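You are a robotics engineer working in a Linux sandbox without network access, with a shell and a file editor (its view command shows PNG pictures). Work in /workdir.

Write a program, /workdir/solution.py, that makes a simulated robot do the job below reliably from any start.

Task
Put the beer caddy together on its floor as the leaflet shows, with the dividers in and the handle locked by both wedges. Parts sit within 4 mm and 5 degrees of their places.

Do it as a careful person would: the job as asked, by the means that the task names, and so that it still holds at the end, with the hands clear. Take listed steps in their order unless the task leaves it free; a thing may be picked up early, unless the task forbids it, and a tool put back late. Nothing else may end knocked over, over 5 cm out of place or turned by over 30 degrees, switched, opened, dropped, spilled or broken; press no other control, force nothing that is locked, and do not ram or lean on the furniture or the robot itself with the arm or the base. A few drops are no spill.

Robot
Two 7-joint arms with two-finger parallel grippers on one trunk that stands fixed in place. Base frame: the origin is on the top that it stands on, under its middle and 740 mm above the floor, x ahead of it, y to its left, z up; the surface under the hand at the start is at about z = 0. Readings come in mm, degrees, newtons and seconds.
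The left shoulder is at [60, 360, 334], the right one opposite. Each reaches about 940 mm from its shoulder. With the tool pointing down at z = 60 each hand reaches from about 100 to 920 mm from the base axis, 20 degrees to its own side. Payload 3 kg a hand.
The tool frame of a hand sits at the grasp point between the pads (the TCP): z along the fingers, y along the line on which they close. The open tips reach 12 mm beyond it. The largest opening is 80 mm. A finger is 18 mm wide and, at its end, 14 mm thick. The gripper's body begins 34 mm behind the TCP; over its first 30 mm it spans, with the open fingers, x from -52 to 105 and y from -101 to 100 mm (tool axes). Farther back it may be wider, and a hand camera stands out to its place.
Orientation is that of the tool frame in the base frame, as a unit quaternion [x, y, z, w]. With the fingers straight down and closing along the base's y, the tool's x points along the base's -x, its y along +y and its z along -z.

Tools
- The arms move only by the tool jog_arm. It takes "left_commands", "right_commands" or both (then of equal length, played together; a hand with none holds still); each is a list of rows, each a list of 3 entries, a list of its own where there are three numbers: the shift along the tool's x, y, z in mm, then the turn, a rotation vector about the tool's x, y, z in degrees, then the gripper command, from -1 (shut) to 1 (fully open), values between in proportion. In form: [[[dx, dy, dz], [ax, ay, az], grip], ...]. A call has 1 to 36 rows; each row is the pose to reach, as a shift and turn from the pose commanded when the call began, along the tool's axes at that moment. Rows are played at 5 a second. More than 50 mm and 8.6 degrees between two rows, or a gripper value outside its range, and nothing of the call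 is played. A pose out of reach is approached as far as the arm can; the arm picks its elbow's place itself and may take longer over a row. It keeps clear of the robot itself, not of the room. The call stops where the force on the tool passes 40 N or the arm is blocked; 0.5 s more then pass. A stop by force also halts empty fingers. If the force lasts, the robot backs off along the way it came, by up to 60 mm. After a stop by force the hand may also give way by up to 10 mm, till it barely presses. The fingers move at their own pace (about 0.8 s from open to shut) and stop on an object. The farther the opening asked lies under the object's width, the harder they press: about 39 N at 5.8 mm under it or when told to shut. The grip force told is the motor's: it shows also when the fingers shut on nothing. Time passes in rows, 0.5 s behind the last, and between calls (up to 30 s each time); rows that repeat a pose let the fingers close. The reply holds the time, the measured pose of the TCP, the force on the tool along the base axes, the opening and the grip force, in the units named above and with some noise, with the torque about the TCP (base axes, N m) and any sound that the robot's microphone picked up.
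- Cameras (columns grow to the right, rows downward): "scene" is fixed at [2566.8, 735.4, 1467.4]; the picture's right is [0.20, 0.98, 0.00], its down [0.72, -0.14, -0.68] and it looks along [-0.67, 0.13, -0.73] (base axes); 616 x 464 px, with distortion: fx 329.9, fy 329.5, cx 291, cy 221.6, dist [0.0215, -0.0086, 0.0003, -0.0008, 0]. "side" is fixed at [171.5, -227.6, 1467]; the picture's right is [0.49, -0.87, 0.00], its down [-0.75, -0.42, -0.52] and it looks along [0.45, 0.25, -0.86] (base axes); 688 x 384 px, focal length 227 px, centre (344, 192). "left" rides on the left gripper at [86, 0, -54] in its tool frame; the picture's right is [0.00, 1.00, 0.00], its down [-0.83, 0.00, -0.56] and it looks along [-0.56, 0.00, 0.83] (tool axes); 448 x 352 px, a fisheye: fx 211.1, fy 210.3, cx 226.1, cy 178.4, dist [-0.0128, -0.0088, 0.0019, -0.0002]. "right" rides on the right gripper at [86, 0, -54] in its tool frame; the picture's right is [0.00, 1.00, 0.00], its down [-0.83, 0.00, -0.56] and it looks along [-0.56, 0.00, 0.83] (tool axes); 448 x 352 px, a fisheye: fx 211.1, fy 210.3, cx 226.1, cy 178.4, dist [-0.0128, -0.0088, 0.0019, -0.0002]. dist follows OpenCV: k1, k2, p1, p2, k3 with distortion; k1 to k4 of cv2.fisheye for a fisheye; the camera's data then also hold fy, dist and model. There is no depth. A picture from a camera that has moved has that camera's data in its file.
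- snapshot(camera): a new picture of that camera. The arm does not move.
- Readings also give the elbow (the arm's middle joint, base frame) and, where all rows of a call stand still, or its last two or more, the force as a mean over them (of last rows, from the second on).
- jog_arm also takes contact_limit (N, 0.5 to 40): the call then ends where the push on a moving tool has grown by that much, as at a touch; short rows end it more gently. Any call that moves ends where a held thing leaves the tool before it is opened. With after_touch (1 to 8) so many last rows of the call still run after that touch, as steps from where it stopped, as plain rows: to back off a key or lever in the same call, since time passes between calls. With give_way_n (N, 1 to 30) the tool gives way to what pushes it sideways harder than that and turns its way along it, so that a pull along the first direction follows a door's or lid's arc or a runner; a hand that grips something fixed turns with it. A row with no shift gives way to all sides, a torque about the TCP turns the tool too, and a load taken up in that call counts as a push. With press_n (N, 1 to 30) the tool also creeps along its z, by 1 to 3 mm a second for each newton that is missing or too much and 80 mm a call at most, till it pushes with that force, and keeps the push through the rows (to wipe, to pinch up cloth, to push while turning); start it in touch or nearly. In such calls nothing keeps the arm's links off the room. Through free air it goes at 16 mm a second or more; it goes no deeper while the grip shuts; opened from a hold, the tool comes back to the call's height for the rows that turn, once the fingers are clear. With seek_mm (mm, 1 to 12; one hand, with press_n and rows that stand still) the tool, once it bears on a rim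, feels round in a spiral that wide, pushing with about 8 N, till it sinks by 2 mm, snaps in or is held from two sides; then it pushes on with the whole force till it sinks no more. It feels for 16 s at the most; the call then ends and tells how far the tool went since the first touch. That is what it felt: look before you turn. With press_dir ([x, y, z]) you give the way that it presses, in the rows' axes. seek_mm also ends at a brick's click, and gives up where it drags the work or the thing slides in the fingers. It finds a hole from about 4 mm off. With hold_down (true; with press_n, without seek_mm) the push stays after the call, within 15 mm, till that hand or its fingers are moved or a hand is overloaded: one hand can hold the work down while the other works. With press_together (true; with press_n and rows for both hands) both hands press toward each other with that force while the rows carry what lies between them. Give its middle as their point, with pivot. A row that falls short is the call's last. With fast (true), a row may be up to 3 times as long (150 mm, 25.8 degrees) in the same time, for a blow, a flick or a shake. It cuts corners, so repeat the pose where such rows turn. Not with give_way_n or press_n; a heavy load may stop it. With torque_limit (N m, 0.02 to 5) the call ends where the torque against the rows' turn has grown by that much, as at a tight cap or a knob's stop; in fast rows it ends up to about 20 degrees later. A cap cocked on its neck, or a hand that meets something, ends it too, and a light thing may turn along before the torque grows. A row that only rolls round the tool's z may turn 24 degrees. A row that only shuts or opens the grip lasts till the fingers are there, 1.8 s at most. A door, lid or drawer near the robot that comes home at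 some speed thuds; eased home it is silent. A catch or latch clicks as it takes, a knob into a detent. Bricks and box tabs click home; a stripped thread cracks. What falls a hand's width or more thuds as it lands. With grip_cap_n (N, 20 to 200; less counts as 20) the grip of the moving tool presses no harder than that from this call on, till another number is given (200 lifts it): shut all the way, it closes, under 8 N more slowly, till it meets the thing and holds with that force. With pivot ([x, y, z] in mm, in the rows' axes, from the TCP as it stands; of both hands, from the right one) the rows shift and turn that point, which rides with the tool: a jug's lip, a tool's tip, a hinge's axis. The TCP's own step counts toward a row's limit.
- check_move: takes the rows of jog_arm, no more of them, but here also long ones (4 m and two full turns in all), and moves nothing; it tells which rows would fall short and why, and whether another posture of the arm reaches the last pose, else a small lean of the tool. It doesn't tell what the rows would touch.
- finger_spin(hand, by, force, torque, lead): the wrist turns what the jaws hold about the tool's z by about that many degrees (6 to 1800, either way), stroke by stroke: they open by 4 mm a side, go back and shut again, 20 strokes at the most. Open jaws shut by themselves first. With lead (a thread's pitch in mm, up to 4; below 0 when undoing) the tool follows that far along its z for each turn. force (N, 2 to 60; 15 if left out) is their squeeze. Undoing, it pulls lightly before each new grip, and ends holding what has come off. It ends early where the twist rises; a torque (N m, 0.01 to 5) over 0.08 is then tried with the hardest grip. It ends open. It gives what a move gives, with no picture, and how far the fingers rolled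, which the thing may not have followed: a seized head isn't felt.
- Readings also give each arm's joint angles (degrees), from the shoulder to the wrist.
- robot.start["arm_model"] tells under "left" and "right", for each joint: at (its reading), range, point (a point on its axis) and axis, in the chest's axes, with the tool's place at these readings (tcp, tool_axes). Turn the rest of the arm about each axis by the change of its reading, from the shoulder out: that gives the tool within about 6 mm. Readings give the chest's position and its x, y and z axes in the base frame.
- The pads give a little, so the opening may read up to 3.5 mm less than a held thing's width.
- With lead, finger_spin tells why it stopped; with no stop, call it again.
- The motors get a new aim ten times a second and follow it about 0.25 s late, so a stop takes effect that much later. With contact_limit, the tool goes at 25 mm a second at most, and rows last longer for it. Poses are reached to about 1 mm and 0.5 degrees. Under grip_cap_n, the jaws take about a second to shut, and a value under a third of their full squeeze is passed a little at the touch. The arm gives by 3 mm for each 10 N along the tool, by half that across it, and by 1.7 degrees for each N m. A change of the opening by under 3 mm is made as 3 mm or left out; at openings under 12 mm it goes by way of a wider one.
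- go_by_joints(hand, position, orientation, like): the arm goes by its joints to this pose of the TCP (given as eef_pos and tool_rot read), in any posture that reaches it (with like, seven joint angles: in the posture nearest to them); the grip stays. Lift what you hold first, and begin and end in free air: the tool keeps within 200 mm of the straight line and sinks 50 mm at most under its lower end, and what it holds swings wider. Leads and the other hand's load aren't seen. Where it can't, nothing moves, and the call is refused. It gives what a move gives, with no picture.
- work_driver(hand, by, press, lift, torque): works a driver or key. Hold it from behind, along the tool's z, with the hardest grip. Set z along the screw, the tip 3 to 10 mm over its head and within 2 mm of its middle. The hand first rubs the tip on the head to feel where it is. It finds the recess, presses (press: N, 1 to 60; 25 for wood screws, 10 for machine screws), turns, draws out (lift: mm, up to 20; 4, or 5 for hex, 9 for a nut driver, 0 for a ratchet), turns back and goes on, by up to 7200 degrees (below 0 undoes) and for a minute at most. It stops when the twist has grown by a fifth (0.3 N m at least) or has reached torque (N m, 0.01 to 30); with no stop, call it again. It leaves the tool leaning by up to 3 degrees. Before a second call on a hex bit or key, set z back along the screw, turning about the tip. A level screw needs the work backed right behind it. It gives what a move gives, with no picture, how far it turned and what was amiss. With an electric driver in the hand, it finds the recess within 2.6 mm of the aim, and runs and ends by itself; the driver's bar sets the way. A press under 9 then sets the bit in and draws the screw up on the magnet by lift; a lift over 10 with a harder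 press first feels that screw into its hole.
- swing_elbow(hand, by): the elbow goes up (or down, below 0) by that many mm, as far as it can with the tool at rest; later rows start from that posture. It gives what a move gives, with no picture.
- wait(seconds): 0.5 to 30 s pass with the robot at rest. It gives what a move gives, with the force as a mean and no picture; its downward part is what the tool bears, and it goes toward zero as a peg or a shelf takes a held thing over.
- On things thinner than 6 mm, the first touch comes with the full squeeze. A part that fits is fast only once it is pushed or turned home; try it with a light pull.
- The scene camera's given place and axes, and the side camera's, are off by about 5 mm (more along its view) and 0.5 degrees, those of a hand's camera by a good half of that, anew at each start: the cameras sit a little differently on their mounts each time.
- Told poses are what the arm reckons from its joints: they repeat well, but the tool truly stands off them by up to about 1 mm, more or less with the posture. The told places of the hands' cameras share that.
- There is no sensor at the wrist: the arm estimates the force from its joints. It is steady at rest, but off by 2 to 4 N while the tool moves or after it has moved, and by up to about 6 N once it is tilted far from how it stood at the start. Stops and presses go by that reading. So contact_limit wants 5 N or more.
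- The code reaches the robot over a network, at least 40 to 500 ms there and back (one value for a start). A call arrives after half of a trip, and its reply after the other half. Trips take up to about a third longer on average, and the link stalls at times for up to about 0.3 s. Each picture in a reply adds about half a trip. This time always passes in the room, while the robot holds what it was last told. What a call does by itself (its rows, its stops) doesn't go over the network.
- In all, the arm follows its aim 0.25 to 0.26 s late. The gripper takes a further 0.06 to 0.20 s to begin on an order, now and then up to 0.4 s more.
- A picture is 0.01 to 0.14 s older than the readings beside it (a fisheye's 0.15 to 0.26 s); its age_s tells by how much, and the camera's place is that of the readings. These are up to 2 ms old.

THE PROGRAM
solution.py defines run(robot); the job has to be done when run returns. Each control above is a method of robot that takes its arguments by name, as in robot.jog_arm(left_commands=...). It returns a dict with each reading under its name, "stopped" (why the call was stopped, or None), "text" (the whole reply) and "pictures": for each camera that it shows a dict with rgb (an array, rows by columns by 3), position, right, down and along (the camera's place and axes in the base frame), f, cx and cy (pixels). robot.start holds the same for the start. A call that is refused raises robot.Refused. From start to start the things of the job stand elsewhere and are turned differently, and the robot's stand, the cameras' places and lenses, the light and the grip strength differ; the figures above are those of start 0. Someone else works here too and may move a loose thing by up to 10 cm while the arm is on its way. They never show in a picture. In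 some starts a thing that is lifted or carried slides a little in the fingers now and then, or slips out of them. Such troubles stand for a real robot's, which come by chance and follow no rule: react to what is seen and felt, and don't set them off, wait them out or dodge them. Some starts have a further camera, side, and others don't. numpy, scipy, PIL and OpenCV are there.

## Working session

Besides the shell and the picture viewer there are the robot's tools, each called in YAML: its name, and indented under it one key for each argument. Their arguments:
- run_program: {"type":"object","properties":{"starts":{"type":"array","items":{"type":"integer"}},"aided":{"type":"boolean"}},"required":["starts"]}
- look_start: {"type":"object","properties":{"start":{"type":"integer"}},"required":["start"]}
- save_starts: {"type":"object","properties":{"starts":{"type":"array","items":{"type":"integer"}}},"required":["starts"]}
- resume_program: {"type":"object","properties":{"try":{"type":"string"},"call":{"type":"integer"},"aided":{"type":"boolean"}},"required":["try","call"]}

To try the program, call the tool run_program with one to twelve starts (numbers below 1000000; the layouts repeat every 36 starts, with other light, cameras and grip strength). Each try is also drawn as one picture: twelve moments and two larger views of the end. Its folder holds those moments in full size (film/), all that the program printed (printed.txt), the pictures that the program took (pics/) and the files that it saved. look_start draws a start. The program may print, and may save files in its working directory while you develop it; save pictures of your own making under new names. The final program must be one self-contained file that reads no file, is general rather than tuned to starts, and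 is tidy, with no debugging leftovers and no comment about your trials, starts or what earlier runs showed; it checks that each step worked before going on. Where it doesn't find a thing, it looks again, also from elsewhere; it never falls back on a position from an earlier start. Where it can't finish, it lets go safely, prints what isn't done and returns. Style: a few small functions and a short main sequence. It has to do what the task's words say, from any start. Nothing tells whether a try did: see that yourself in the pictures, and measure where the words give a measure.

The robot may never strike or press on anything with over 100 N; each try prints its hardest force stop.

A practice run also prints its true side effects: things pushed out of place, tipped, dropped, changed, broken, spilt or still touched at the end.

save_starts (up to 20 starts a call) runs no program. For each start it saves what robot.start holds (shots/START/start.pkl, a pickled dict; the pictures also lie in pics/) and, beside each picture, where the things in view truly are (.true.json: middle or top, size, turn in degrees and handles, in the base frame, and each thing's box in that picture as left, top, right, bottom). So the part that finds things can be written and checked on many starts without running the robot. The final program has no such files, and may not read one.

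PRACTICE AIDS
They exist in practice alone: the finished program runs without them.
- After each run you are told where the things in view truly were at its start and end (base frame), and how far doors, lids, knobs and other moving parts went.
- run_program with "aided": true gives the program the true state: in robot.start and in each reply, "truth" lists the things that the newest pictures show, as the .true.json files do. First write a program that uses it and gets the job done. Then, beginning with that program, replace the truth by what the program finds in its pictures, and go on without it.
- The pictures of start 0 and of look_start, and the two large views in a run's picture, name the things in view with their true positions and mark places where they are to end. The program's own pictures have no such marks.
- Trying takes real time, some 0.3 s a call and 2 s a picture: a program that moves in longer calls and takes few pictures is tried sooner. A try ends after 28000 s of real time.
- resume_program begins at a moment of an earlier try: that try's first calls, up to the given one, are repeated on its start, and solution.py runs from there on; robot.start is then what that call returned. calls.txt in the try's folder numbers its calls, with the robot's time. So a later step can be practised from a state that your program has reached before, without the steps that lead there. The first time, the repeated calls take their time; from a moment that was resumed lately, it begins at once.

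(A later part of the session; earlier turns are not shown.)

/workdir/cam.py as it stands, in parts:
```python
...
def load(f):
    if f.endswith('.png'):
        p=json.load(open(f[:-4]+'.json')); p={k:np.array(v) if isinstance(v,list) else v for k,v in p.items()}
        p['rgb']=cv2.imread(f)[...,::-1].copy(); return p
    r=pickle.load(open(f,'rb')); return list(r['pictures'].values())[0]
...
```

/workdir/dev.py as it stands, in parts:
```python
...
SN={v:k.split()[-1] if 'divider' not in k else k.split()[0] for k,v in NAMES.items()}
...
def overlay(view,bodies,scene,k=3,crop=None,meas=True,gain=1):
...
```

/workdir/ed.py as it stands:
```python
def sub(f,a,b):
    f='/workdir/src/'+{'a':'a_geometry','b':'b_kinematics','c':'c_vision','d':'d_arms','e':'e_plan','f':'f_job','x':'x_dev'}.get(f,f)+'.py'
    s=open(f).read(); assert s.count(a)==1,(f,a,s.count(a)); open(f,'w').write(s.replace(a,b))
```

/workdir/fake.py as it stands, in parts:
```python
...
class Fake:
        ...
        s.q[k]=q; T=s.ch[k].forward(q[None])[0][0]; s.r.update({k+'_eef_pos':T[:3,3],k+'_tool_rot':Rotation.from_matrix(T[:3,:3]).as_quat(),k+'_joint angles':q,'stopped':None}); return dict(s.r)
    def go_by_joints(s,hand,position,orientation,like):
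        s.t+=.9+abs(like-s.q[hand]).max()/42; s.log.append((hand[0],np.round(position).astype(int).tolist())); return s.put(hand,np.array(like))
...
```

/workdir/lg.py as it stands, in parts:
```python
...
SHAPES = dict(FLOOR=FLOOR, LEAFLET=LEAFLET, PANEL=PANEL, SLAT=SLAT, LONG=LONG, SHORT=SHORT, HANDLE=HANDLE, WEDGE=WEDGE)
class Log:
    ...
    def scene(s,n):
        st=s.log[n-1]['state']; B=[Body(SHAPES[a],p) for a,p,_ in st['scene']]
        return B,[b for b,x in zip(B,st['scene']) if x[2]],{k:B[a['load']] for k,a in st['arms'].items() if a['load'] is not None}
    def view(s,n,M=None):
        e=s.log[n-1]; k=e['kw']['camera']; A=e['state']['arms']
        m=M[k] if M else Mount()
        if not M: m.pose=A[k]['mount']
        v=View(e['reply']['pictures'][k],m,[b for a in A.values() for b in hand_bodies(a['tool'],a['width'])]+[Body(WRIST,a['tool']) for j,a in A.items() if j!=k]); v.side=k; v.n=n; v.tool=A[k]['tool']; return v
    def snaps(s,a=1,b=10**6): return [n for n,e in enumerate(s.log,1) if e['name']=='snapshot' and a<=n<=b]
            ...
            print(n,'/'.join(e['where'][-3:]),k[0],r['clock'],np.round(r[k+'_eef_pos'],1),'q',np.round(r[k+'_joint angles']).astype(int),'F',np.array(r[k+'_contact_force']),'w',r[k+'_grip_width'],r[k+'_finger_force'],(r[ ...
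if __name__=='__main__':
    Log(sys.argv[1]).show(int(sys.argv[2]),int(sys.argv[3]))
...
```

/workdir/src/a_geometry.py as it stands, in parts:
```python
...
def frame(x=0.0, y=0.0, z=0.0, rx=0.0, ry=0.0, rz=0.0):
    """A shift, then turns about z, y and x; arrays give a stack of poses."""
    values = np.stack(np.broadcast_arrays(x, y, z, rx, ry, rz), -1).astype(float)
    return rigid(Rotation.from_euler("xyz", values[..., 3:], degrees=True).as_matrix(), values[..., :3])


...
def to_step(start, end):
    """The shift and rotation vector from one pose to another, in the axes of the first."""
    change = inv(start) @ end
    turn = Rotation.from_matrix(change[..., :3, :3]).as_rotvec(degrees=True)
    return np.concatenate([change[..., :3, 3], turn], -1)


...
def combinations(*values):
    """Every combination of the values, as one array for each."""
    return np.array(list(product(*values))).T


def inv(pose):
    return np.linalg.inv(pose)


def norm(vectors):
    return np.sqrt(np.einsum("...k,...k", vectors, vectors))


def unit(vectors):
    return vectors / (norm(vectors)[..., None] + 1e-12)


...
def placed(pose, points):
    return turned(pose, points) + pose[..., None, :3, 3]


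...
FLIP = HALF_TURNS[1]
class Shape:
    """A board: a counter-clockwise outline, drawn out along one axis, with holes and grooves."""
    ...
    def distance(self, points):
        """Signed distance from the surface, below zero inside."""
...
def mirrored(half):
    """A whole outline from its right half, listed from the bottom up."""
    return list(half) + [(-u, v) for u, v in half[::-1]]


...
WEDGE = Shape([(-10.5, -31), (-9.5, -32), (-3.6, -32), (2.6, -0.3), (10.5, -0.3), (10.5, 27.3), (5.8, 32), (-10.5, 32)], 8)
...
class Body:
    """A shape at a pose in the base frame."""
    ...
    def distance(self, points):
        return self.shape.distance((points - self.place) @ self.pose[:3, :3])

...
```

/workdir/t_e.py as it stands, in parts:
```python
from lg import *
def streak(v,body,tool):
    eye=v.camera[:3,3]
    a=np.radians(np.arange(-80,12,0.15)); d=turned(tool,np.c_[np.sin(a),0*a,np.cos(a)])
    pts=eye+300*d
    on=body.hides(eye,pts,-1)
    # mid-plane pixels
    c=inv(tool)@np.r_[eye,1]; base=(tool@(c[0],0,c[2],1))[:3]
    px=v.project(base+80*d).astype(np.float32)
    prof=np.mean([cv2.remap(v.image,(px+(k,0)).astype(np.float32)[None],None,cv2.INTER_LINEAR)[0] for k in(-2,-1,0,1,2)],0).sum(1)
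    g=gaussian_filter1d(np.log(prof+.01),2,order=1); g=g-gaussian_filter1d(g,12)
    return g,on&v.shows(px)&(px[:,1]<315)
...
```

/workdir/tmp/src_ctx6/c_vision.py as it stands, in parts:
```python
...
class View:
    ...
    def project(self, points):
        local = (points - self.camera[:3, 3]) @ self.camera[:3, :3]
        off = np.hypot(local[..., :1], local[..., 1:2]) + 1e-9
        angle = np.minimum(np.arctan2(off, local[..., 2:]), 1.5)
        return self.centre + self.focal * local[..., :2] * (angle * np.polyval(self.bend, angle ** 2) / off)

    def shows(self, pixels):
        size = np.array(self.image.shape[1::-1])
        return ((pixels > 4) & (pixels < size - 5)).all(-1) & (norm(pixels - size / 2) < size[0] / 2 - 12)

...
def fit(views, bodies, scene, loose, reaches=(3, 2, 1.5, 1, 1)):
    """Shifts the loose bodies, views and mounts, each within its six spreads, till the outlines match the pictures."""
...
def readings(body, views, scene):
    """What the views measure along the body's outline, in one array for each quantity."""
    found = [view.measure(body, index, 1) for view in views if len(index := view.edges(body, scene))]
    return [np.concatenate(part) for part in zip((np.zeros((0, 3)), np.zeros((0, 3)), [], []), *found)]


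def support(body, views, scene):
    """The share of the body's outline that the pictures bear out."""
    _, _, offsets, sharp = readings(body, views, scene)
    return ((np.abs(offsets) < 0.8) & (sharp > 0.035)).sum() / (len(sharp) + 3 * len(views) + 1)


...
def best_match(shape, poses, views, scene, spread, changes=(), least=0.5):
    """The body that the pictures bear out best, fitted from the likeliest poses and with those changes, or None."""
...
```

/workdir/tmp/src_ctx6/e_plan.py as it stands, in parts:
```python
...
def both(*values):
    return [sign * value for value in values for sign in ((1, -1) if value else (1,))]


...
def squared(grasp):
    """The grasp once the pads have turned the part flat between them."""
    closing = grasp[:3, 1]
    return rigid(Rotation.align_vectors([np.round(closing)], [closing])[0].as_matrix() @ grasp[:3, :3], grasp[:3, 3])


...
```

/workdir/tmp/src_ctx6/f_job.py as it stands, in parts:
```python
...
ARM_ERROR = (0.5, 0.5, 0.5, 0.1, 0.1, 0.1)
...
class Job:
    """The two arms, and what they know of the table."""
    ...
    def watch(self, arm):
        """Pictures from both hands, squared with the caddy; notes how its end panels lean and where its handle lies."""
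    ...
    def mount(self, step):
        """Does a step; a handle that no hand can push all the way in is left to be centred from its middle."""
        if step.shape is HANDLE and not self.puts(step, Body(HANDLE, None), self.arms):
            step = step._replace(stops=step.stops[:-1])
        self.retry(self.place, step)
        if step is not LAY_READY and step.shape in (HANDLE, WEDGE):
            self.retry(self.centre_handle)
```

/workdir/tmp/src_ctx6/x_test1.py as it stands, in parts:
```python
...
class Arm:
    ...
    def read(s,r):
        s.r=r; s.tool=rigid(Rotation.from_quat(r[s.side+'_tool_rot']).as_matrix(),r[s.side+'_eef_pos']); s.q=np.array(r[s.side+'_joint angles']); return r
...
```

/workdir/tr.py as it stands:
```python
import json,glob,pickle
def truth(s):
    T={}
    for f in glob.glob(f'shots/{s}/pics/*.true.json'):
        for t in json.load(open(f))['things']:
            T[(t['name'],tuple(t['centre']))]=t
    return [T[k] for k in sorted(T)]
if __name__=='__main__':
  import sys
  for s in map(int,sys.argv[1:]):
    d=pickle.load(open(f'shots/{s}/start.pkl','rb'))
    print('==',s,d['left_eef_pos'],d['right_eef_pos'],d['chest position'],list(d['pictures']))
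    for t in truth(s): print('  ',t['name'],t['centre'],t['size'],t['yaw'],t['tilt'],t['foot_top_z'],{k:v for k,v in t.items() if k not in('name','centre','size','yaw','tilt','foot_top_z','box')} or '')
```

View /workdir/tmp/m.png

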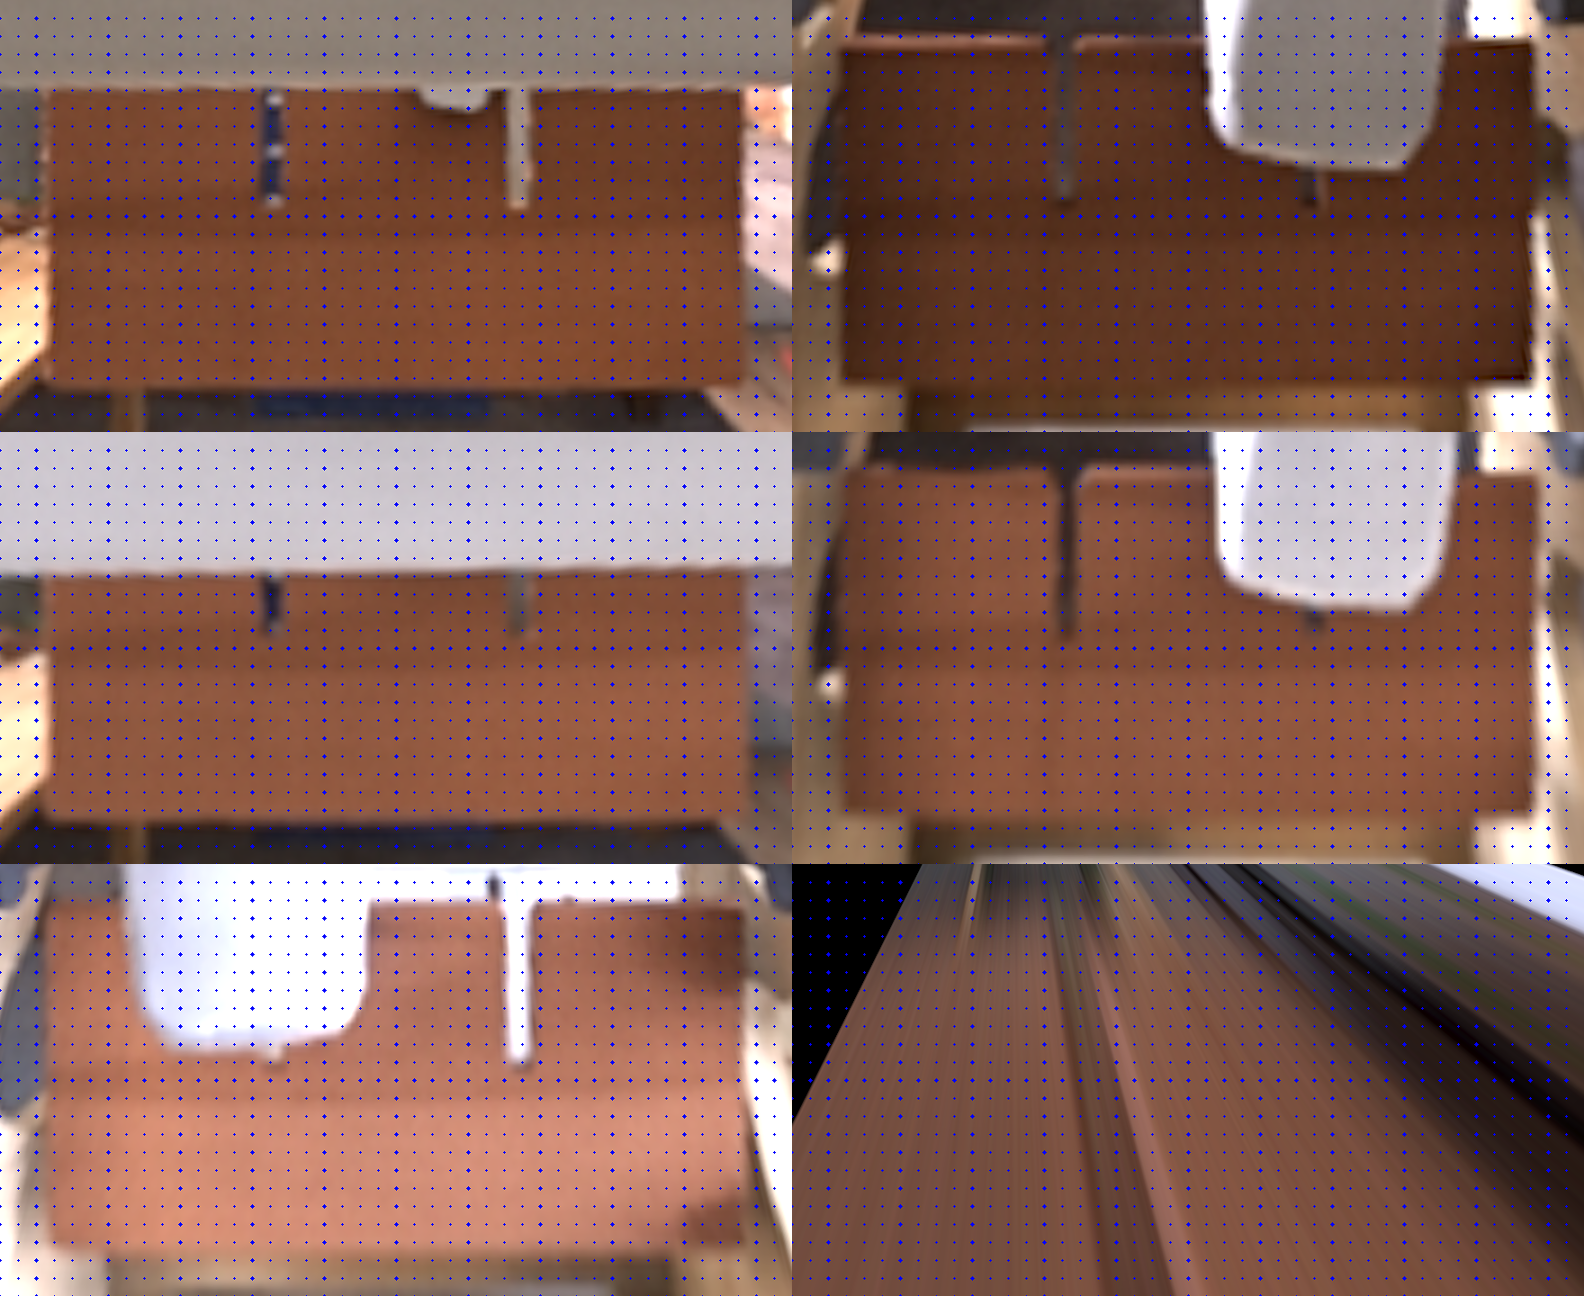

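```bash
cd /workdir && python - <<'EOF'
from ed import sub
sub('a','''LONG = Shape(mirrored([(95.5, -48), (97.5, -46), (97.5, 46), (95.5, 48), (39.9, 48), (36.9, 45), (36.9, 3),
                       (31.1, 3), (31.1, 45), (28.1, 48)]), 5)''','''LONG = Shape(mirrored([(97.5, -48), (97.5, 48), (39.9, 48), (36.9, 45), (36.9, 3), (31.1, 3), (31.1, 45), (28.1, 48)]), 5)''')
sub('a','''[(2.9, 0), (2.9, -43), (4.5, -45), (64, -45), (66, -43), (66, 43), (64, 45)]''','''[(2.9, 0), (2.9, -45), (66, -45), (66, 45)]''')
EOF
cat > t_rm.py <<'EOF'
# replay of in-hand measurements
from lg import *
from fake import Fake
import io,contextlib
src=open('t_e.py').read(); exec(src[src.index('def streak'):src.index('for run')])
def job_at(L,n,R):
    st=L.log[n-1]['state']; J=Job(R)
    for nme,p,built in st['scene']:
        b=Body(SHAPES[nme],np.array(p)); J.scene.append(b)
        if built: J.built.append(b)
        if nme=='FLOOR': J.floor=b
    J.homes.update({J.scene[k]:p for k,p in st['homes'].items()})
    for a in J.arms:
        d=st['arms'][a.side]; a.width=d['width']; a.joints=d['joints']; a.tool=d['tool']; a.aim=d['aim']; a.mount.pose=d['mount']; a.opening=d['opening']
        if d['load'] is not None: a.load=J.scene[d['load']]; a.grip=d['grip']
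    return J
def scores(body,poses,views,scene):
    change = poses[-1] @ inv(poses[0]) - np.eye(4)
    change /= norm(placed(change, body.skin)).max()+1e-9; out=[]
    for pose in poses:
        points, rates, offsets, sharp = readings(Body(body.shape, pose), views, set(scene) - {body})
        w=(placed(change, points) * unit(rates)).sum(1) ** 2
        out.append((w@(np.exp(-offsets ** 2) * np.minimum(sharp / 0.1, 1) - 0.2),w.sum()))
    return np.array(out)
def sequences(run):
    L=Log(run); R=Fake(int(run.split('start')[1])%36)
    for n in L.snaps():
        e=L.log[n-1]; k=e['kw']['camera']; A=e['state']['arms'][k]
        if 'measure' not in e['where'] or A['load'] is None or n==len(L.log): continue
        J=job_at(L,n,R); arm=J.left if k=='left' else J.right
        first=any(L.log[j]['name']=='go_by_joints' for j in (n-3,))
        V=[L.view(n),L.view(n+1)]; J.look=lambda *a:V
        yield n,J,arm,V,first,(k,A['load'])
if __name__=='__main__':
  rows=[]
  for run in sys.argv[2:]:
    last=None
    for n,J,arm,V,first,key in sequences(run):
        part=arm.load; g,on=streak(V[0],part,arm.tool); c=np.nan; logged=arm.grip
        if last and last[0]==key:
            o=on&last[2]; c=g[o]@last[1][o]/(norm(g[o])*norm(last[1][o])+1e-9)
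            if not first: arm.grip=last[3]
        grasp=squared(inv(arm.grip)); part.pose=exp=arm.tool@inv(grasp); J.watch(arm); others=set(J.scene)-{part}
        play=np.r_[1,1,1,0.05+np.abs(grasp[:3,1])]; firm=np.r_[0.25+0.75*np.abs(grasp[:3,1]),0.05+0.15*np.abs(grasp[:3,1])]
        moved=Body(part.shape,part.pose); fit(V,[moved],others,{moved:play},(4,3,2,1.5,1)); fit(V,[part],others,{part:firm},(2,1.5,1))
        s0,s1=support(part,V,others),support(moved,V,others)
        if s1<.7:
            x, z, turn = combinations(range(-24, 25, 3), range(-24, 25, 3), both(*range(0, 19, 3)))
            grips = np.r_[frame(x, 0, z, ry=turn) @ inv(grasp), inv(grasp) @ frame(x=range(-100, 101, 2))]
            grips = grips[part.shape.distance(inv(grips)[:, :3, 3]) < 11]
            with contextlib.redirect_stdout(io.StringIO()): moved=best_match(part.shape, arm.tool @ grips, V, others, play, [FLIP] * (part.shape is WEDGE),s1+.08) or moved
            s1=support(moved,V,others)
        sc=scores(part,np.array([part.pose,moved.pose]),V,others); d=to_step(part.pose,moved.pose); far=norm(moved.skin-part.skin).max()
        gain=sc[1,0]-sc[0,0]; take=gain>3+.15*sc[0,1]
        rows.append((run,n,SN[part.shape],first,c,s0,s1,gain,sc[0,1],far,d,take,to_step(exp,part.pose)))
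        if take: part.pose=moved.pose
        fit(V, J.built + [part], J.scene, {part: firm} | {view: ARM_ERROR for view in V}, (1, 1))
        last=(key,g,on,inv(arm.tool)@part.pose)
    pickle.dump(rows,open(sys.argv[1],'wb'))
EOF
(timeout 570 python t_rm.py tmp/ra.pkl 019_start16 019_start19 019_start62 & timeout 570 python t_rm.py tmp/rb.pkl 019_start17 019_start54 019_start22; wait)
cat > t_rs.py <<'EOF'
import pickle,numpy as np
R=[r for f in 'ab' for r in pickle.load(open(f'tmp/r{f}.pkl','rb'))]
print(len(R))
for run,n,sh,first,c,s0,s1,gain,w,far,d,take,d0 in R:
    if far>1.5: print(run[-2:],n,sh,'F' if first else '',f'c{c:.2f} s{s0:.2f}>{s1:.2f} g{gain:.1f}/{w:.0f}',d[[0,2,4]].round(1),'TAKE' if take else '')
EOF
python t_rs.py
```

```text
495
16 231 slat  c0.96 s0.73>0.82 g5.9/9 [-2.   0.2  0.1] TAKE
16 343 slat F cnan s0.61>0.62 g2.0/18 [-0.2  0.6  0.6] 
16 348 slat  c0.98 s0.62>0.75 g4.5/15 [-1.3  0.2  0.4] 
16 353 slat  c0.99 s0.62>0.68 g5.0/18 [-2.1  0.2  0.3] 
16 400 slat F cnan s0.66>0.67 g-0.2/9 [-1.6  0.   0.5] 
16 446 slat F cnan s0.70>0.77 g3.6/14 [-1.5 -0.2 -0.1] 
16 466 slat  c0.99 s0.75>0.85 g5.3/10 [-1.8 -0.   0. ] TAKE
16 517 long  c0.93 s0.67>0.67 g0.1/6 [ 0.3 -0.  -1. ] 
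16 523 long  c0.95 s0.69>0.76 g0.2/5 [ 0.4 -0.1 -0.9] 
16 535 long  c0.98 s0.66>0.71 g0.3/3 [ 0.6  0.3 -0.7] 
16 541 long  c0.98 s0.65>0.73 g0.4/5 [ 0.6  0.1 -0.6] 
16 584 long F c0.15 s0.30>0.67 g13.6/22 [ 2.7 -5.7 -3.6] TAKE
16 601 long  c0.94 s0.55>0.65 g2.1/8 [-2.   2.1  1.4] 
16 606 long  c0.97 s0.60>0.56 g0.9/13 [-3.4 -0.2  1.9] 
16 618 long  c0.77 s0.65>0.68 g0.8/6 [-0.4  0.6  0.9] 
16 624 long  c0.59 s0.49>0.55 g0.7/4 [-1.3  1.   1.9] 
16 630 long  c0.55 s0.43>0.53 g0.4/4 [-1.7  1.7  2.7] 
16 636 long  c0.10 s0.37>0.51 g1.4/9 [-0.3  2.1  1.3] 
16 642 long  c0.90 s0.29>0.50 g3.2/9 [-14.7   4.8   8.3] 
16 648 long  c0.93 s0.25>0.44 g0.4/5 [-2.   2.3  2.1] 
16 654 long  c0.98 s0.35>0.46 g0.1/4 [-2.   1.9  2.4] 
16 660 long  c0.78 s0.27>0.56 g1.5/5 [-3.1  3.7  3.3] 
16 673 long F c0.03 s0.27>0.72 g12.0/31 [13.2 -1.8 -1.5] TAKE
16 718 long F cnan s0.45>0.70 g16.6/32 [-3.9  0.1  0.2] TAKE
16 728 long  c0.94 s0.64>0.64 g0.2/6 [ 0.3  1.  -0.5] 
19 241 slat  c0.93 s0.65>0.75 g0.5/3 [ 2.6  0.3 -0.2] 
19 262 slat F cnan s0.64>0.82 g9.4/21 [ 3.  -0.1  0.1] TAKE
19 342 slat F cnan s0.47>0.64 g4.7/26 [-0.3  1.8  0.7] 
19 347 slat  c0.96 s0.41>0.58 g8.2/30 [-1.3  2.1  0.4] TAKE
19 439 slat F cnan s0.57>0.77 g9.9/32 [-0.7 -1.   0.3] TAKE
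19 455 slat F cnan s0.54>0.68 g6.8/37 [-0.4 -1.6  0.3] 
19 460 slat  c0.97 s0.74>0.83 g4.4/9 [-1.6 -0.1 -0. ] 
19 465 slat  c0.97 s0.75>0.80 g5.0/15 [-1.8  0.1  0. ] 
19 470 slat  c0.98 s0.75>0.88 g8.5/12 [-2.  -0.1  0.1] TAKE
19 529 long F cnan s0.67>0.74 g3.0/18 [ 0.8  0.9 -0.3] 
19 569 short F cnan s0.41>0.61 g6.2/26 [ 3.5  0.7 -0.5] 
19 574 short  c0.00 s0.48>0.53 g-0.2/23 [ 2.2  0.4 -0.3] 
19 584 short  c0.11 s0.55>0.61 g0.5/10 [ 0.6 -0.6  0.5] 
19 589 short  c0.00 s0.47>0.61 g3.3/7 [ 1.  -1.2  1. ] 
19 610 short F cnan s0.39>0.82 g9.8/24 [-4.3 -2.3  2.6] TAKE
19 722 wedge  c0.92 s0.54>0.57 g0.0/7 [-0.1  0.9  0. ] 
19 727 wedge  c0.97 s0.48>0.64 g1.0/3 [-0.1 -0.6  0. ] 
62 85 panel F cnan s0.59>0.67 g3.1/15 [ 1.8 -0.4  0.5] 
62 90 panel  c0.98 s0.64>0.65 g0.2/8 [1.2 0.1 0.4] 
62 159 slat F cnan s0.19>0.67 g22.0/42 [  1.2 -16.8   2.4] TAKE
62 175 slat  c0.52 s0.43>0.58 g4.8/16 [-0.5 -0.2 -1.2] 
62 229 slat F cnan s0.54>0.68 g1.6/6 [-2.4  0.6 -0.1] 
62 328 slat F cnan s0.72>0.74 g3.1/15 [ 1.9 -0.  -0. ] 
62 355 slat  c0.83 s0.78>0.85 g5.5/9 [-1.9  0.1 -0.1] TAKE
62 390 slat F cnan s0.66>0.72 g3.9/22 [ 1.   0.7 -0.4] 
62 471 slat  c0.68 s0.72>0.79 g6.0/9 [-3. -0. -0.] TAKE
62 508 long F cnan s0.43>0.67 g5.9/14 [ 0.7 -5.8 -2.9] TAKE
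62 594 long F c-0.12 s0.31>0.75 g10.7/23 [  2.7 -10.2  -4.5] TAKE
62 650 long  c0.00 s0.58>0.56 g0.7/12 [-0.2  1.3 -0.2] 
62 718 short F cnan s0.35>0.67 g6.4/16 [ 1.2 -1.2 -2. ] TAKE
62 752 short  c0.99 s0.59>0.68 g1.4/3 [-0.7 -0.4  0.6] 
62 778 bar  cnan s0.26>0.68 g10.8/46 [  7.6 -13.8   5.2] TAKE
62 785 bar F c0.93 s0.44>0.68 g5.1/11 [-7.   0.6  0.2] TAKE
62 834 bar  c1.00 s0.55>0.65 g1.6/5 [-13.9   0.    0. ] 
62 839 bar  c0.97 s0.57>0.66 g1.2/12 [-12.    0.1   0.2] 
62 845 bar  c0.96 s0.65>0.81 g5.9/13 [-13.6  -0.1  -0.1] TAKE
62 869 bar F c0.08 s0.30>0.66 g23.5/44 [ 0.9 -4.7  2.8] TAKE
62 920 bar  cnan s0.29>0.74 g19.4/45 [-3.1 -8.8  3.7] TAKE
17 86 panel F cnan s0.82>0.87 g1.2/6 [1.  0.  0.3] 
17 338 slat F cnan s0.38>0.66 g28.6/63 [-0.6  2.4  0. ] TAKE
17 441 slat F cnan s0.64>0.64 g-0.7/15 [ 1.6 -0.4  0.2] 
17 462 slat  c0.97 s0.76>0.81 g5.8/10 [-2.  -0.1 -0. ] TAKE
17 508 long  c0.78 s0.66>0.60 g-0.1/7 [-0.2  0.7  0.5] 
17 531 long  c0.97 s0.70>0.74 g1.1/5 [ 0.5 -0.3 -1. ] 
17 537 long  c0.94 s0.69>0.68 g0.3/14 [-0.6  1.3  0.2] 
17 555 long  c0.96 s0.60>0.68 g1.2/7 [ 1.1 -0.7 -0.9] 
17 561 long  c0.84 s0.60>0.65 g0.4/4 [ 0.5  0.2 -0.6] 
17 567 long  c0.88 s0.51>0.74 g1.8/6 [ 1.9 -1.1 -1.6] 
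17 580 long F c0.44 s0.44>0.79 g27.1/47 [ 1.1 -2.1 -0.2] TAKE
17 594 long F cnan s0.44>0.78 g29.4/54 [ 0.5 -2.2 -0.1] TAKE
17 623 long  c0.92 s0.56>0.51 g2.3/7 [-2.   1.7  1.4] 
17 634 long  c0.44 s0.61>0.68 g0.7/4 [-0.8  0.4  1. ] 
17 640 long  c-0.24 s0.39>0.61 g1.0/4 [-2.3  1.3  3.4] 
17 646 long  c-0.15 s0.28>0.34 g0.1/7 [-1.1  0.6  0.9] 
17 652 long  c0.89 s0.26>0.50 g3.5/9 [-13.7   6.    6.8] 
17 658 long  c0.85 s0.31>0.55 g2.8/7 [-12.    6.7   7. ] 
17 664 long  c0.87 s0.27>0.53 g2.5/5 [-5.6  9.1  6.8] 
17 669 long  c0.91 s0.23>0.51 g2.3/6 [-7.1 16.8  8.5] 
17 675 long  c-0.01 s0.25>0.42 g1.2/4 [-8.   9.3 13.2] 
17 681 long  c0.70 s0.22>0.61 g2.3/3 [-6.9  2.1 11.9] 
17 687 long  c0.00 s0.15>0.36 g1.1/3 [-10.8   9.9  13.4] 
17 699 long F c0.00 s0.23>0.79 g6.2/8 [-10.3  -1.4   9.5] TAKE
17 723 long F cnan s0.67>0.75 g14.3/41 [ 0.2 -0.7  0.3] TAKE
17 786 long  c0.70 s0.63>0.68 g1.0/6 [ 1.1 -0.5 -1. ] 
17 808 short F cnan s0.62>0.66 g1.0/8 [0.8 0.5 0.6] 
17 823 short  c0.94 s0.54>0.59 g3.2/8 [0.3 0.  1.2] 
17 828 short  c-0.03 s0.63>0.56 g-0.0/3 [-0.6  1.1  1.9] 
17 860 short F cnan s0.25>0.77 g13.9/29 [ 2.9 -1.9 -1. ] TAKE
17 894 short  c0.07 s0.72>0.76 g1.0/3 [-1.2 -0.8  0.7] 
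17 999 wedge F cnan s0.39>0.58 g1.3/8 [0.2 1.2 0. ] 
17 1004 wedge  c0.74 s0.52>0.57 g2.4/12 [0.1 1.3 0. ] 
17 1009 wedge  c0.93 s0.46>0.49 g2.0/14 [ 0.2  1.5 -0. ] 
17 1027 wedge  c0.33 s0.44>0.59 g2.0/6 [0.2 0.3 0. ] 
54 85 panel F cnan s0.58>0.64 g1.1/8 [1.5 0.2 0.5] 
54 90 panel  c0.92 s0.56>0.61 g0.7/12 [1.4 1.8 0.5] 
54 95 panel  c0.96 s0.58>0.62 g0.6/9 [0.9 0.1 0.3] 
54 142 panel  c0.97 s0.60>0.55 g-0.6/7 [-0.4  0.9 -0.7] 
54 164 panel F c0.93 s0.55>0.65 g1.8/13 [ 0.9 -2.3  0.6] 
54 169 panel  c0.91 s0.56>0.62 g1.0/9 [ 1.6 -0.4  0.7] 
54 174 panel  c0.95 s0.54>0.62 g0.9/9 [ 1.1 -0.3  0.6] 
54 245 panel F c-0.36 s0.53>0.75 g27.3/39 [ 0.1 -2.9  0.1] TAKE
54 364 slat F cnan s0.69>0.77 g4.3/15 [ 2.2 -0.3  0.1] 
54 389 slat  c0.82 s0.72>0.79 g5.7/9 [-2.6 -0.   0.1] TAKE
54 535 slat  c0.72 s0.81>0.88 g6.5/12 [-1.6 -0.3  0. ] TAKE
54 550 slat  c0.10 s0.66>0.68 g1.2/7 [ 0.2  0.4 -0.6] 
54 589 slat F cnan s0.78>0.86 g1.8/17 [ 0.4 -0.8 -0.4] 
54 604 slat F cnan s0.56>0.70 g4.9/27 [0.1 0.9 0.3] 
54 624 slat  c0.54 s0.59>0.55 g0.4/9 [ 0.1 -1.5 -1.6] 
54 753 long  c0.67 s0.45>0.43 g-0.6/7 [ 0.5  1.  -0.6] 
22 123 panel F cnan s0.78>0.86 g1.5/6 [1.1 0.1 0.4] 
22 217 slat  c0.32 s0.72>0.68 g-0.5/9 [ 0.6  0.5 -0.5] 
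22 396 slat F cnan s0.52>0.77 g7.7/32 [-0.1  1.4 -0.4] 
22 401 slat  c0.99 s0.69>0.76 g2.8/10 [ 1.1  0.6 -0.5] 
22 411 slat  c0.98 s0.77>0.76 g0.4/5 [-0.9  0.4 -0.6] 
22 508 slat  c0.00 s0.59>0.58 g0.0/1 [ 0.1  0.6 -0.5] 
```

```bash
cd /workdir && cat > t_rv.py <<'EOF'
from t_rm import *
ims=[]
for spec in sys.argv[2:]:
    run,ns=spec.split(':'); ns=list(map(int,ns.split(',')))
    for n,J,arm,V,first,key in sequences(run):
        if n not in ns: continue
        part=arm.load; J.watch(arm)
        for v in V[1:] if sys.argv[1]=='w' else V:
            px=v.project(part.skin); px=px[v.shows(px)]; lo,hi=(px.min(0)-12).clip(0).astype(int),(px.max(0)+12).astype(int); k=int(min(860/(hi-lo)[0],420/(hi-lo)[1],7))
            for B in ([],[part]):
                im=overlay(v,B,J.scene,k,(*lo,*hi),gain=1.2); c=np.zeros((min(420,im.shape[0]),860,3),np.uint8); c[:im.shape[0],:im.shape[1]]=im[:420,:860]; ims.append(c)
cv2.imwrite('tmp/m.png',np.concatenate([np.concatenate(ims[k:k+2],1) for k in range(0,len(ims),2)]))
EOF
python t_rv.py w 019_start16:226,231,348,353,358 019_start19:470
```

```text
(no output)
```

View /workdir/tmp/m.png

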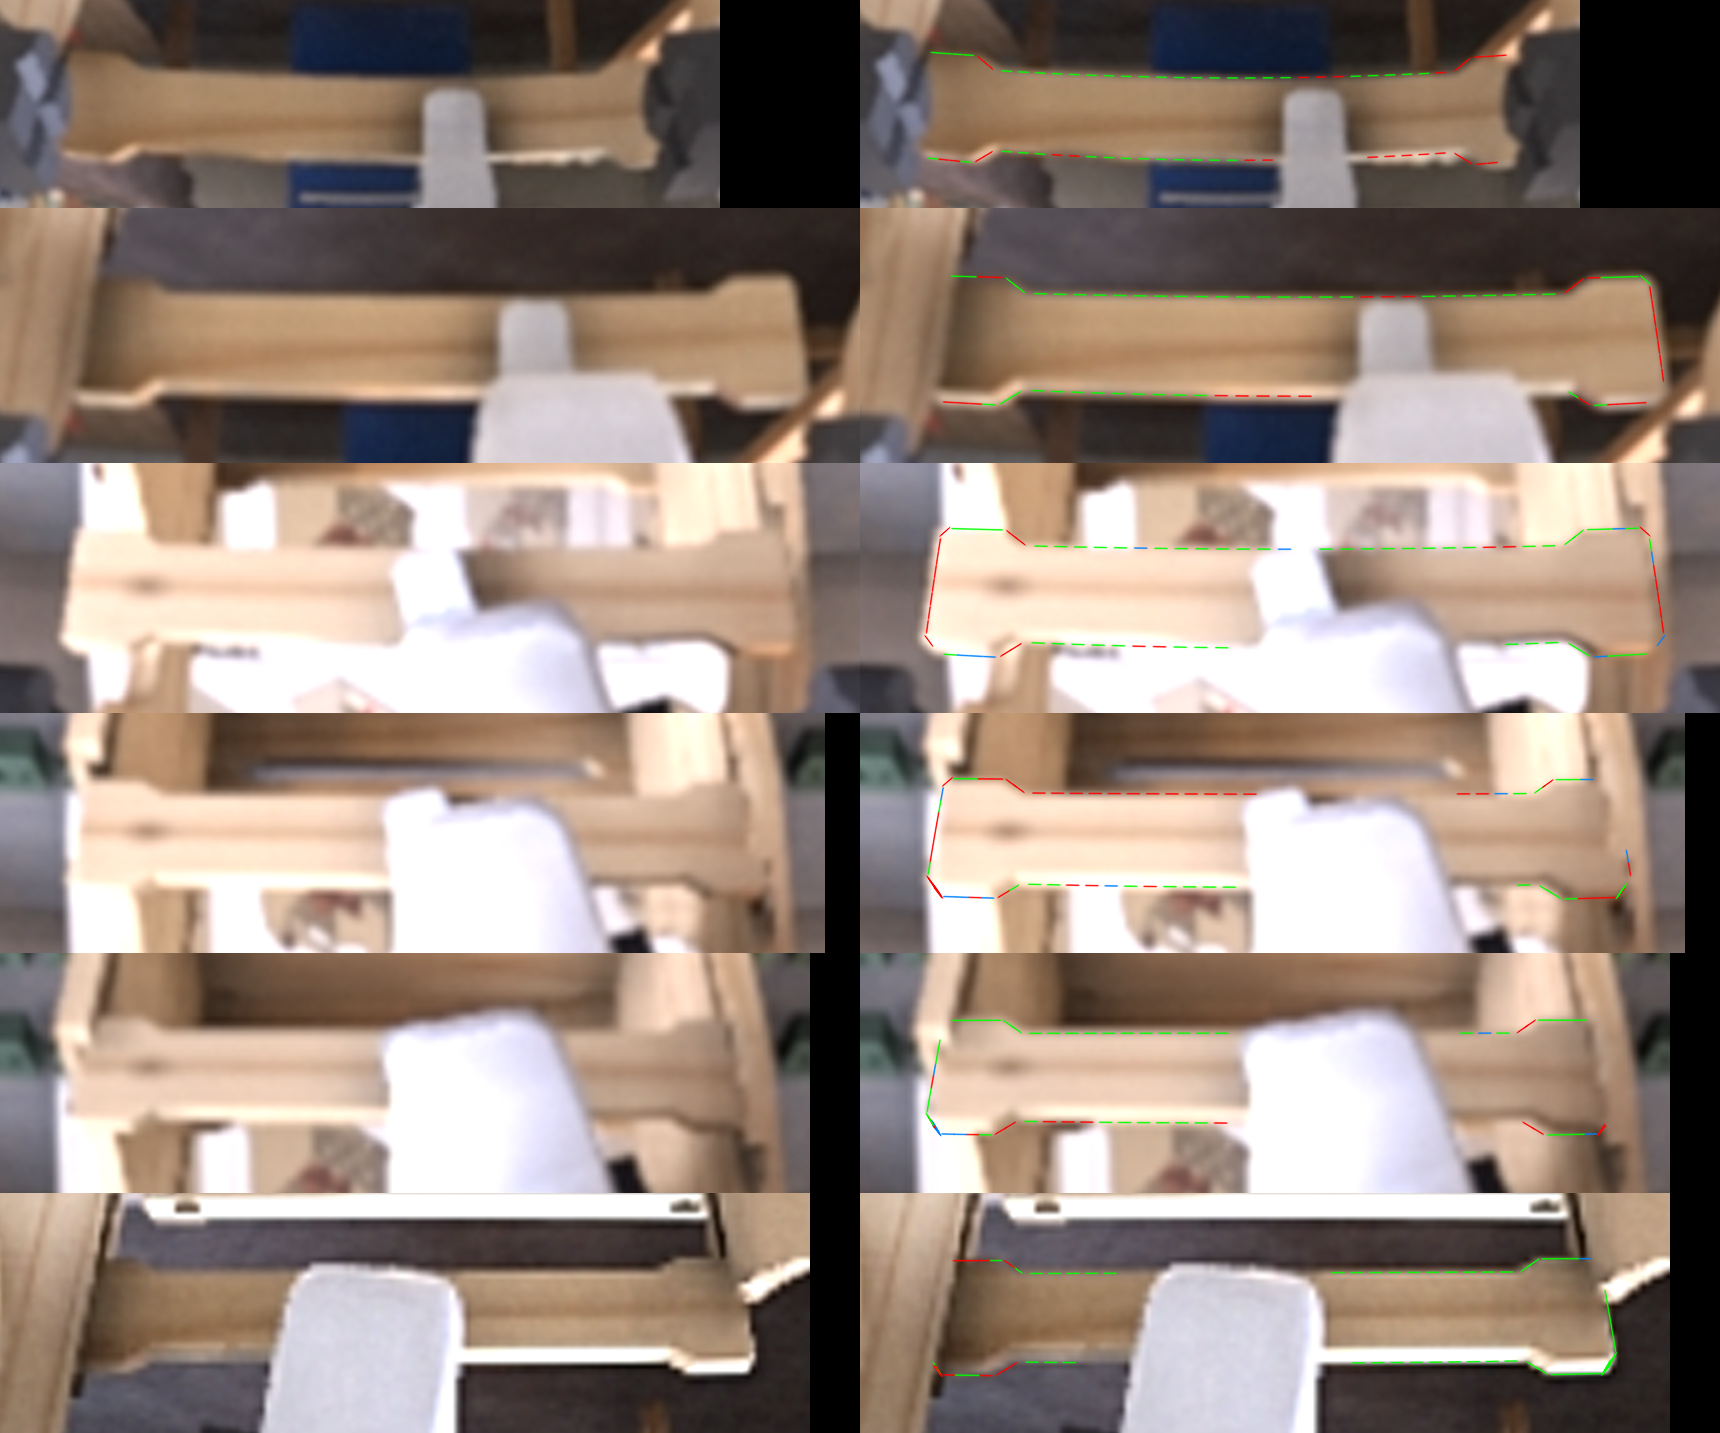

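```bash
cd /workdir && python - <<'EOF'
s=open('t_rm.py').read()
a=s.index('def scores'); b=s.index('def sequences')
s=s[:a]+'''def scores(body,poses,views,scene):
    change = poses[-1] @ inv(poses[0]) - np.eye(4); out=[]
    for pose in poses:
        points, rates, offsets, sharp = readings(Body(body.shape, pose), views, set(scene) - {body})
        w=np.minimum((placed(change, points) * rates).sum(1) ** 2,1)
        out.append((w@((np.abs(offsets) < 0.6)*np.minimum(sharp / 0.07, 1)**2),w.sum()))
    return np.array(out)
'''+s[b:]
s=s.replace("gain=sc[1,0]-sc[0,0]; take=gain>3+.15*sc[0,1]","gain=100*np.diff(sc[:,0]/(sc[:,1]+8))[0]; take=gain>17")
open('t_rm.py','w').write(s)
EOF
(timeout 570 python t_rm.py tmp/ra.pkl 019_start16 019_start19 019_start62 & timeout 570 python t_rm.py tmp/rb.pkl 019_start17 019_start54 019_start22; wait)
cat > t_rs.py <<'EOF'
import pickle,numpy as np
R=[r for f in 'ab' for r in pickle.load(open(f'tmp/r{f}.pkl','rb'))]
print(len(R))
print(' | '.join(f"{run[-2:]}:{n} {sh[:2]}{'F' if first else ''} c{c:.1f} s{100*(s1-s0):.0f} g{gain:.0f}/{w:.0f} {d[0]:.0f},{d[2]:.0f},{d[4]:.0f}{' T' if take else ''}".replace('cnan ','') for run,n,sh,first,c,s0,s1,gain,w,far,d,take,d0 in sorted(R,key=lambda r:r[7]) if far>2))
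EOF
python t_rs.py
```

```text
495
54:142 pa c1.0 s-6 g-16/52 -0,1,-1 | 17:828 sh c-0.0 s-8 g-16/15 -1,1,1 | 54:624 sl c0.5 s-1 g-15/27 0,-2,-2 | 16:728 lo c0.9 s-1 g-2/18 0,1,-1 | 16:636 lo c0.1 s7 g-2/45 -1,1,1 | 17:894 sh c0.1 s3 g-1/11 -1,-1,1 | 16:606 lo c1.0 s-3 g-0/92 -3,-0,2 | 17:623 lo c0.9 s-5 g0/58 -2,2,1 | 16:400 slF s2 g3/16 -2,0,0 | 16:517 lo c0.9 s-0 g3/24 0,-0,-1 | 17:723 loF s8 g4/85 0,-1,0 | 17:786 lo c0.7 s5 g4/21 1,-0,-1 | 54:753 lo c0.7 s-1 g4/34 1,1,-1 | 16:523 lo c1.0 s7 g6/22 0,-0,-1 | 17:658 lo c0.8 s7 g6/45 -0,0,2 | 19:579 sh c0.0 s4 g7/39 -3,-0,0 | 16:601 lo c0.9 s10 g8/75 -2,2,1 | 62:85 paF s8 g9/112 2,-0,1 | 17:664 lo c0.9 s0 g11/49 -0,-0,2 | 17:652 lo c0.9 s10 g11/21 -1,1,1 | 16:648 lo c0.9 s17 g12/64 -2,2,1 | 17:531 lo c1.0 s4 g13/25 1,-0,-1 | 17:634 lo c0.4 s7 g14/29 -1,0,1 | 19:342 slF s17 g14/69 -0,2,1 | 19:584 sh c0.1 s7 g14/20 -1,-1,1 | 16:618 lo c0.8 s3 g15/28 -0,1,1 | 54:364 slF s9 g15/27 2,-0,0 | 17:555 lo c1.0 s9 g15/22 1,-1,-1 | 19:455 slF s13 g15/68 -0,-2,0 | 16:642 lo c0.9 s22 g15/75 -2,2,2 | 62:90 pa c1.0 s1 g17/49 1,0,0 | 62:229 slF s14 g18/19 -2,1,-0 T | 62:785 baF c0.9 s24 g18/65 -7,1,0 T | 17:669 lo c0.9 s9 g18/38 0,-0,1 T | 17:646 lo c-0.2 s21 g18/74 -3,2,3 T | 16:654 lo c1.0 s14 g19/55 -2,0,2 T | 16:630 lo c0.5 s11 g19/48 -1,0,2 T | 17:681 lo c0.7 s5 g20/36 -1,-2,2 T | 54:85 paF s7 g21/74 1,0,1 T | 16:624 lo c0.6 s6 g22/45 -1,1,2 T | 62:834 ba c1.0 s10 g22/22 -14,0,0 T | 54:164 paF c0.9 s10 g23/101 1,-2,1 T | 17:640 lo c-0.2 s22 g28/75 -2,1,3 T | 17:675 lo c-0.0 s20 g28/50 -1,0,2 T | 17:687 lo c0.0 s31 g28/83 -2,2,1 T | 22:396 slF s25 g29/60 -0,1,-0 T | 19:347 sl c1.0 s17 g31/83 -1,2,0 T | 19:569 shF s20 g32/87 3,1,-1 T | 19:262 slF s18 g32/50 3,-0,0 T | 17:567 lo c0.9 s23 g33/53 2,-1,-2 T | 62:508 loF s24 g34/98 1,-6,-3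 T | 62:175 sl c0.5 s15 g34/41 -0,-0,-1 T | 17:338 slF s28 g34/85 -1,2,0 T | 17:999 weF s19 g34/30 0,1,0 T | 62:718 shF s32 g34/89 1,-1,-2 T | 22:123 paF s8 g37/44 1,0,0 T | 17:594 loF s34 g38/114 1,-2,-0 T | 19:727 we c1.0 s16 g40/18 -0,-1,0 T | 16:584 loF c0.2 s37 g40/178 3,-6,-4 T | 17:462 sl c1.0 s5 g42/15 -2,-0,-0 T | 16:673 loF c0.0 s46 g43/162 13,-2,-1 T | 62:869 baF c0.1 s37 g44/148 1,-5,3 T | 62:778 ba s41 g44/153 8,-14,5 T | 62:594 loF c-0.1 s44 g44/143 3,-10,-5 T | 54:389 sl c0.8 s8 g44/17 -3,-0,0 T | 16:718 loF s25 g47/56 -4,0,0 T | 16:231 sl c1.0 s9 g47/14 -2,0,0 T | 62:920 ba s45 g48/151 -3,-9,4 T | 17:580 loF c0.4 s35 g49/131 1,-2,-0 T | 62:471 sl c0.7 s7 g49/19 -3,-0,-0 T | 19:610 shF s43 g50/95 -4,-2,3 T | 62:159 slF s48 g50/95 1,-17,2 T | 17:699 loF c0.0 s56 g51/120 -10,-1,9 T | 17:860 shF s52 g56/98 3,-2,-1 T | 54:245 paF c-0.4 s21 g60/83 0,-3,0 T
```

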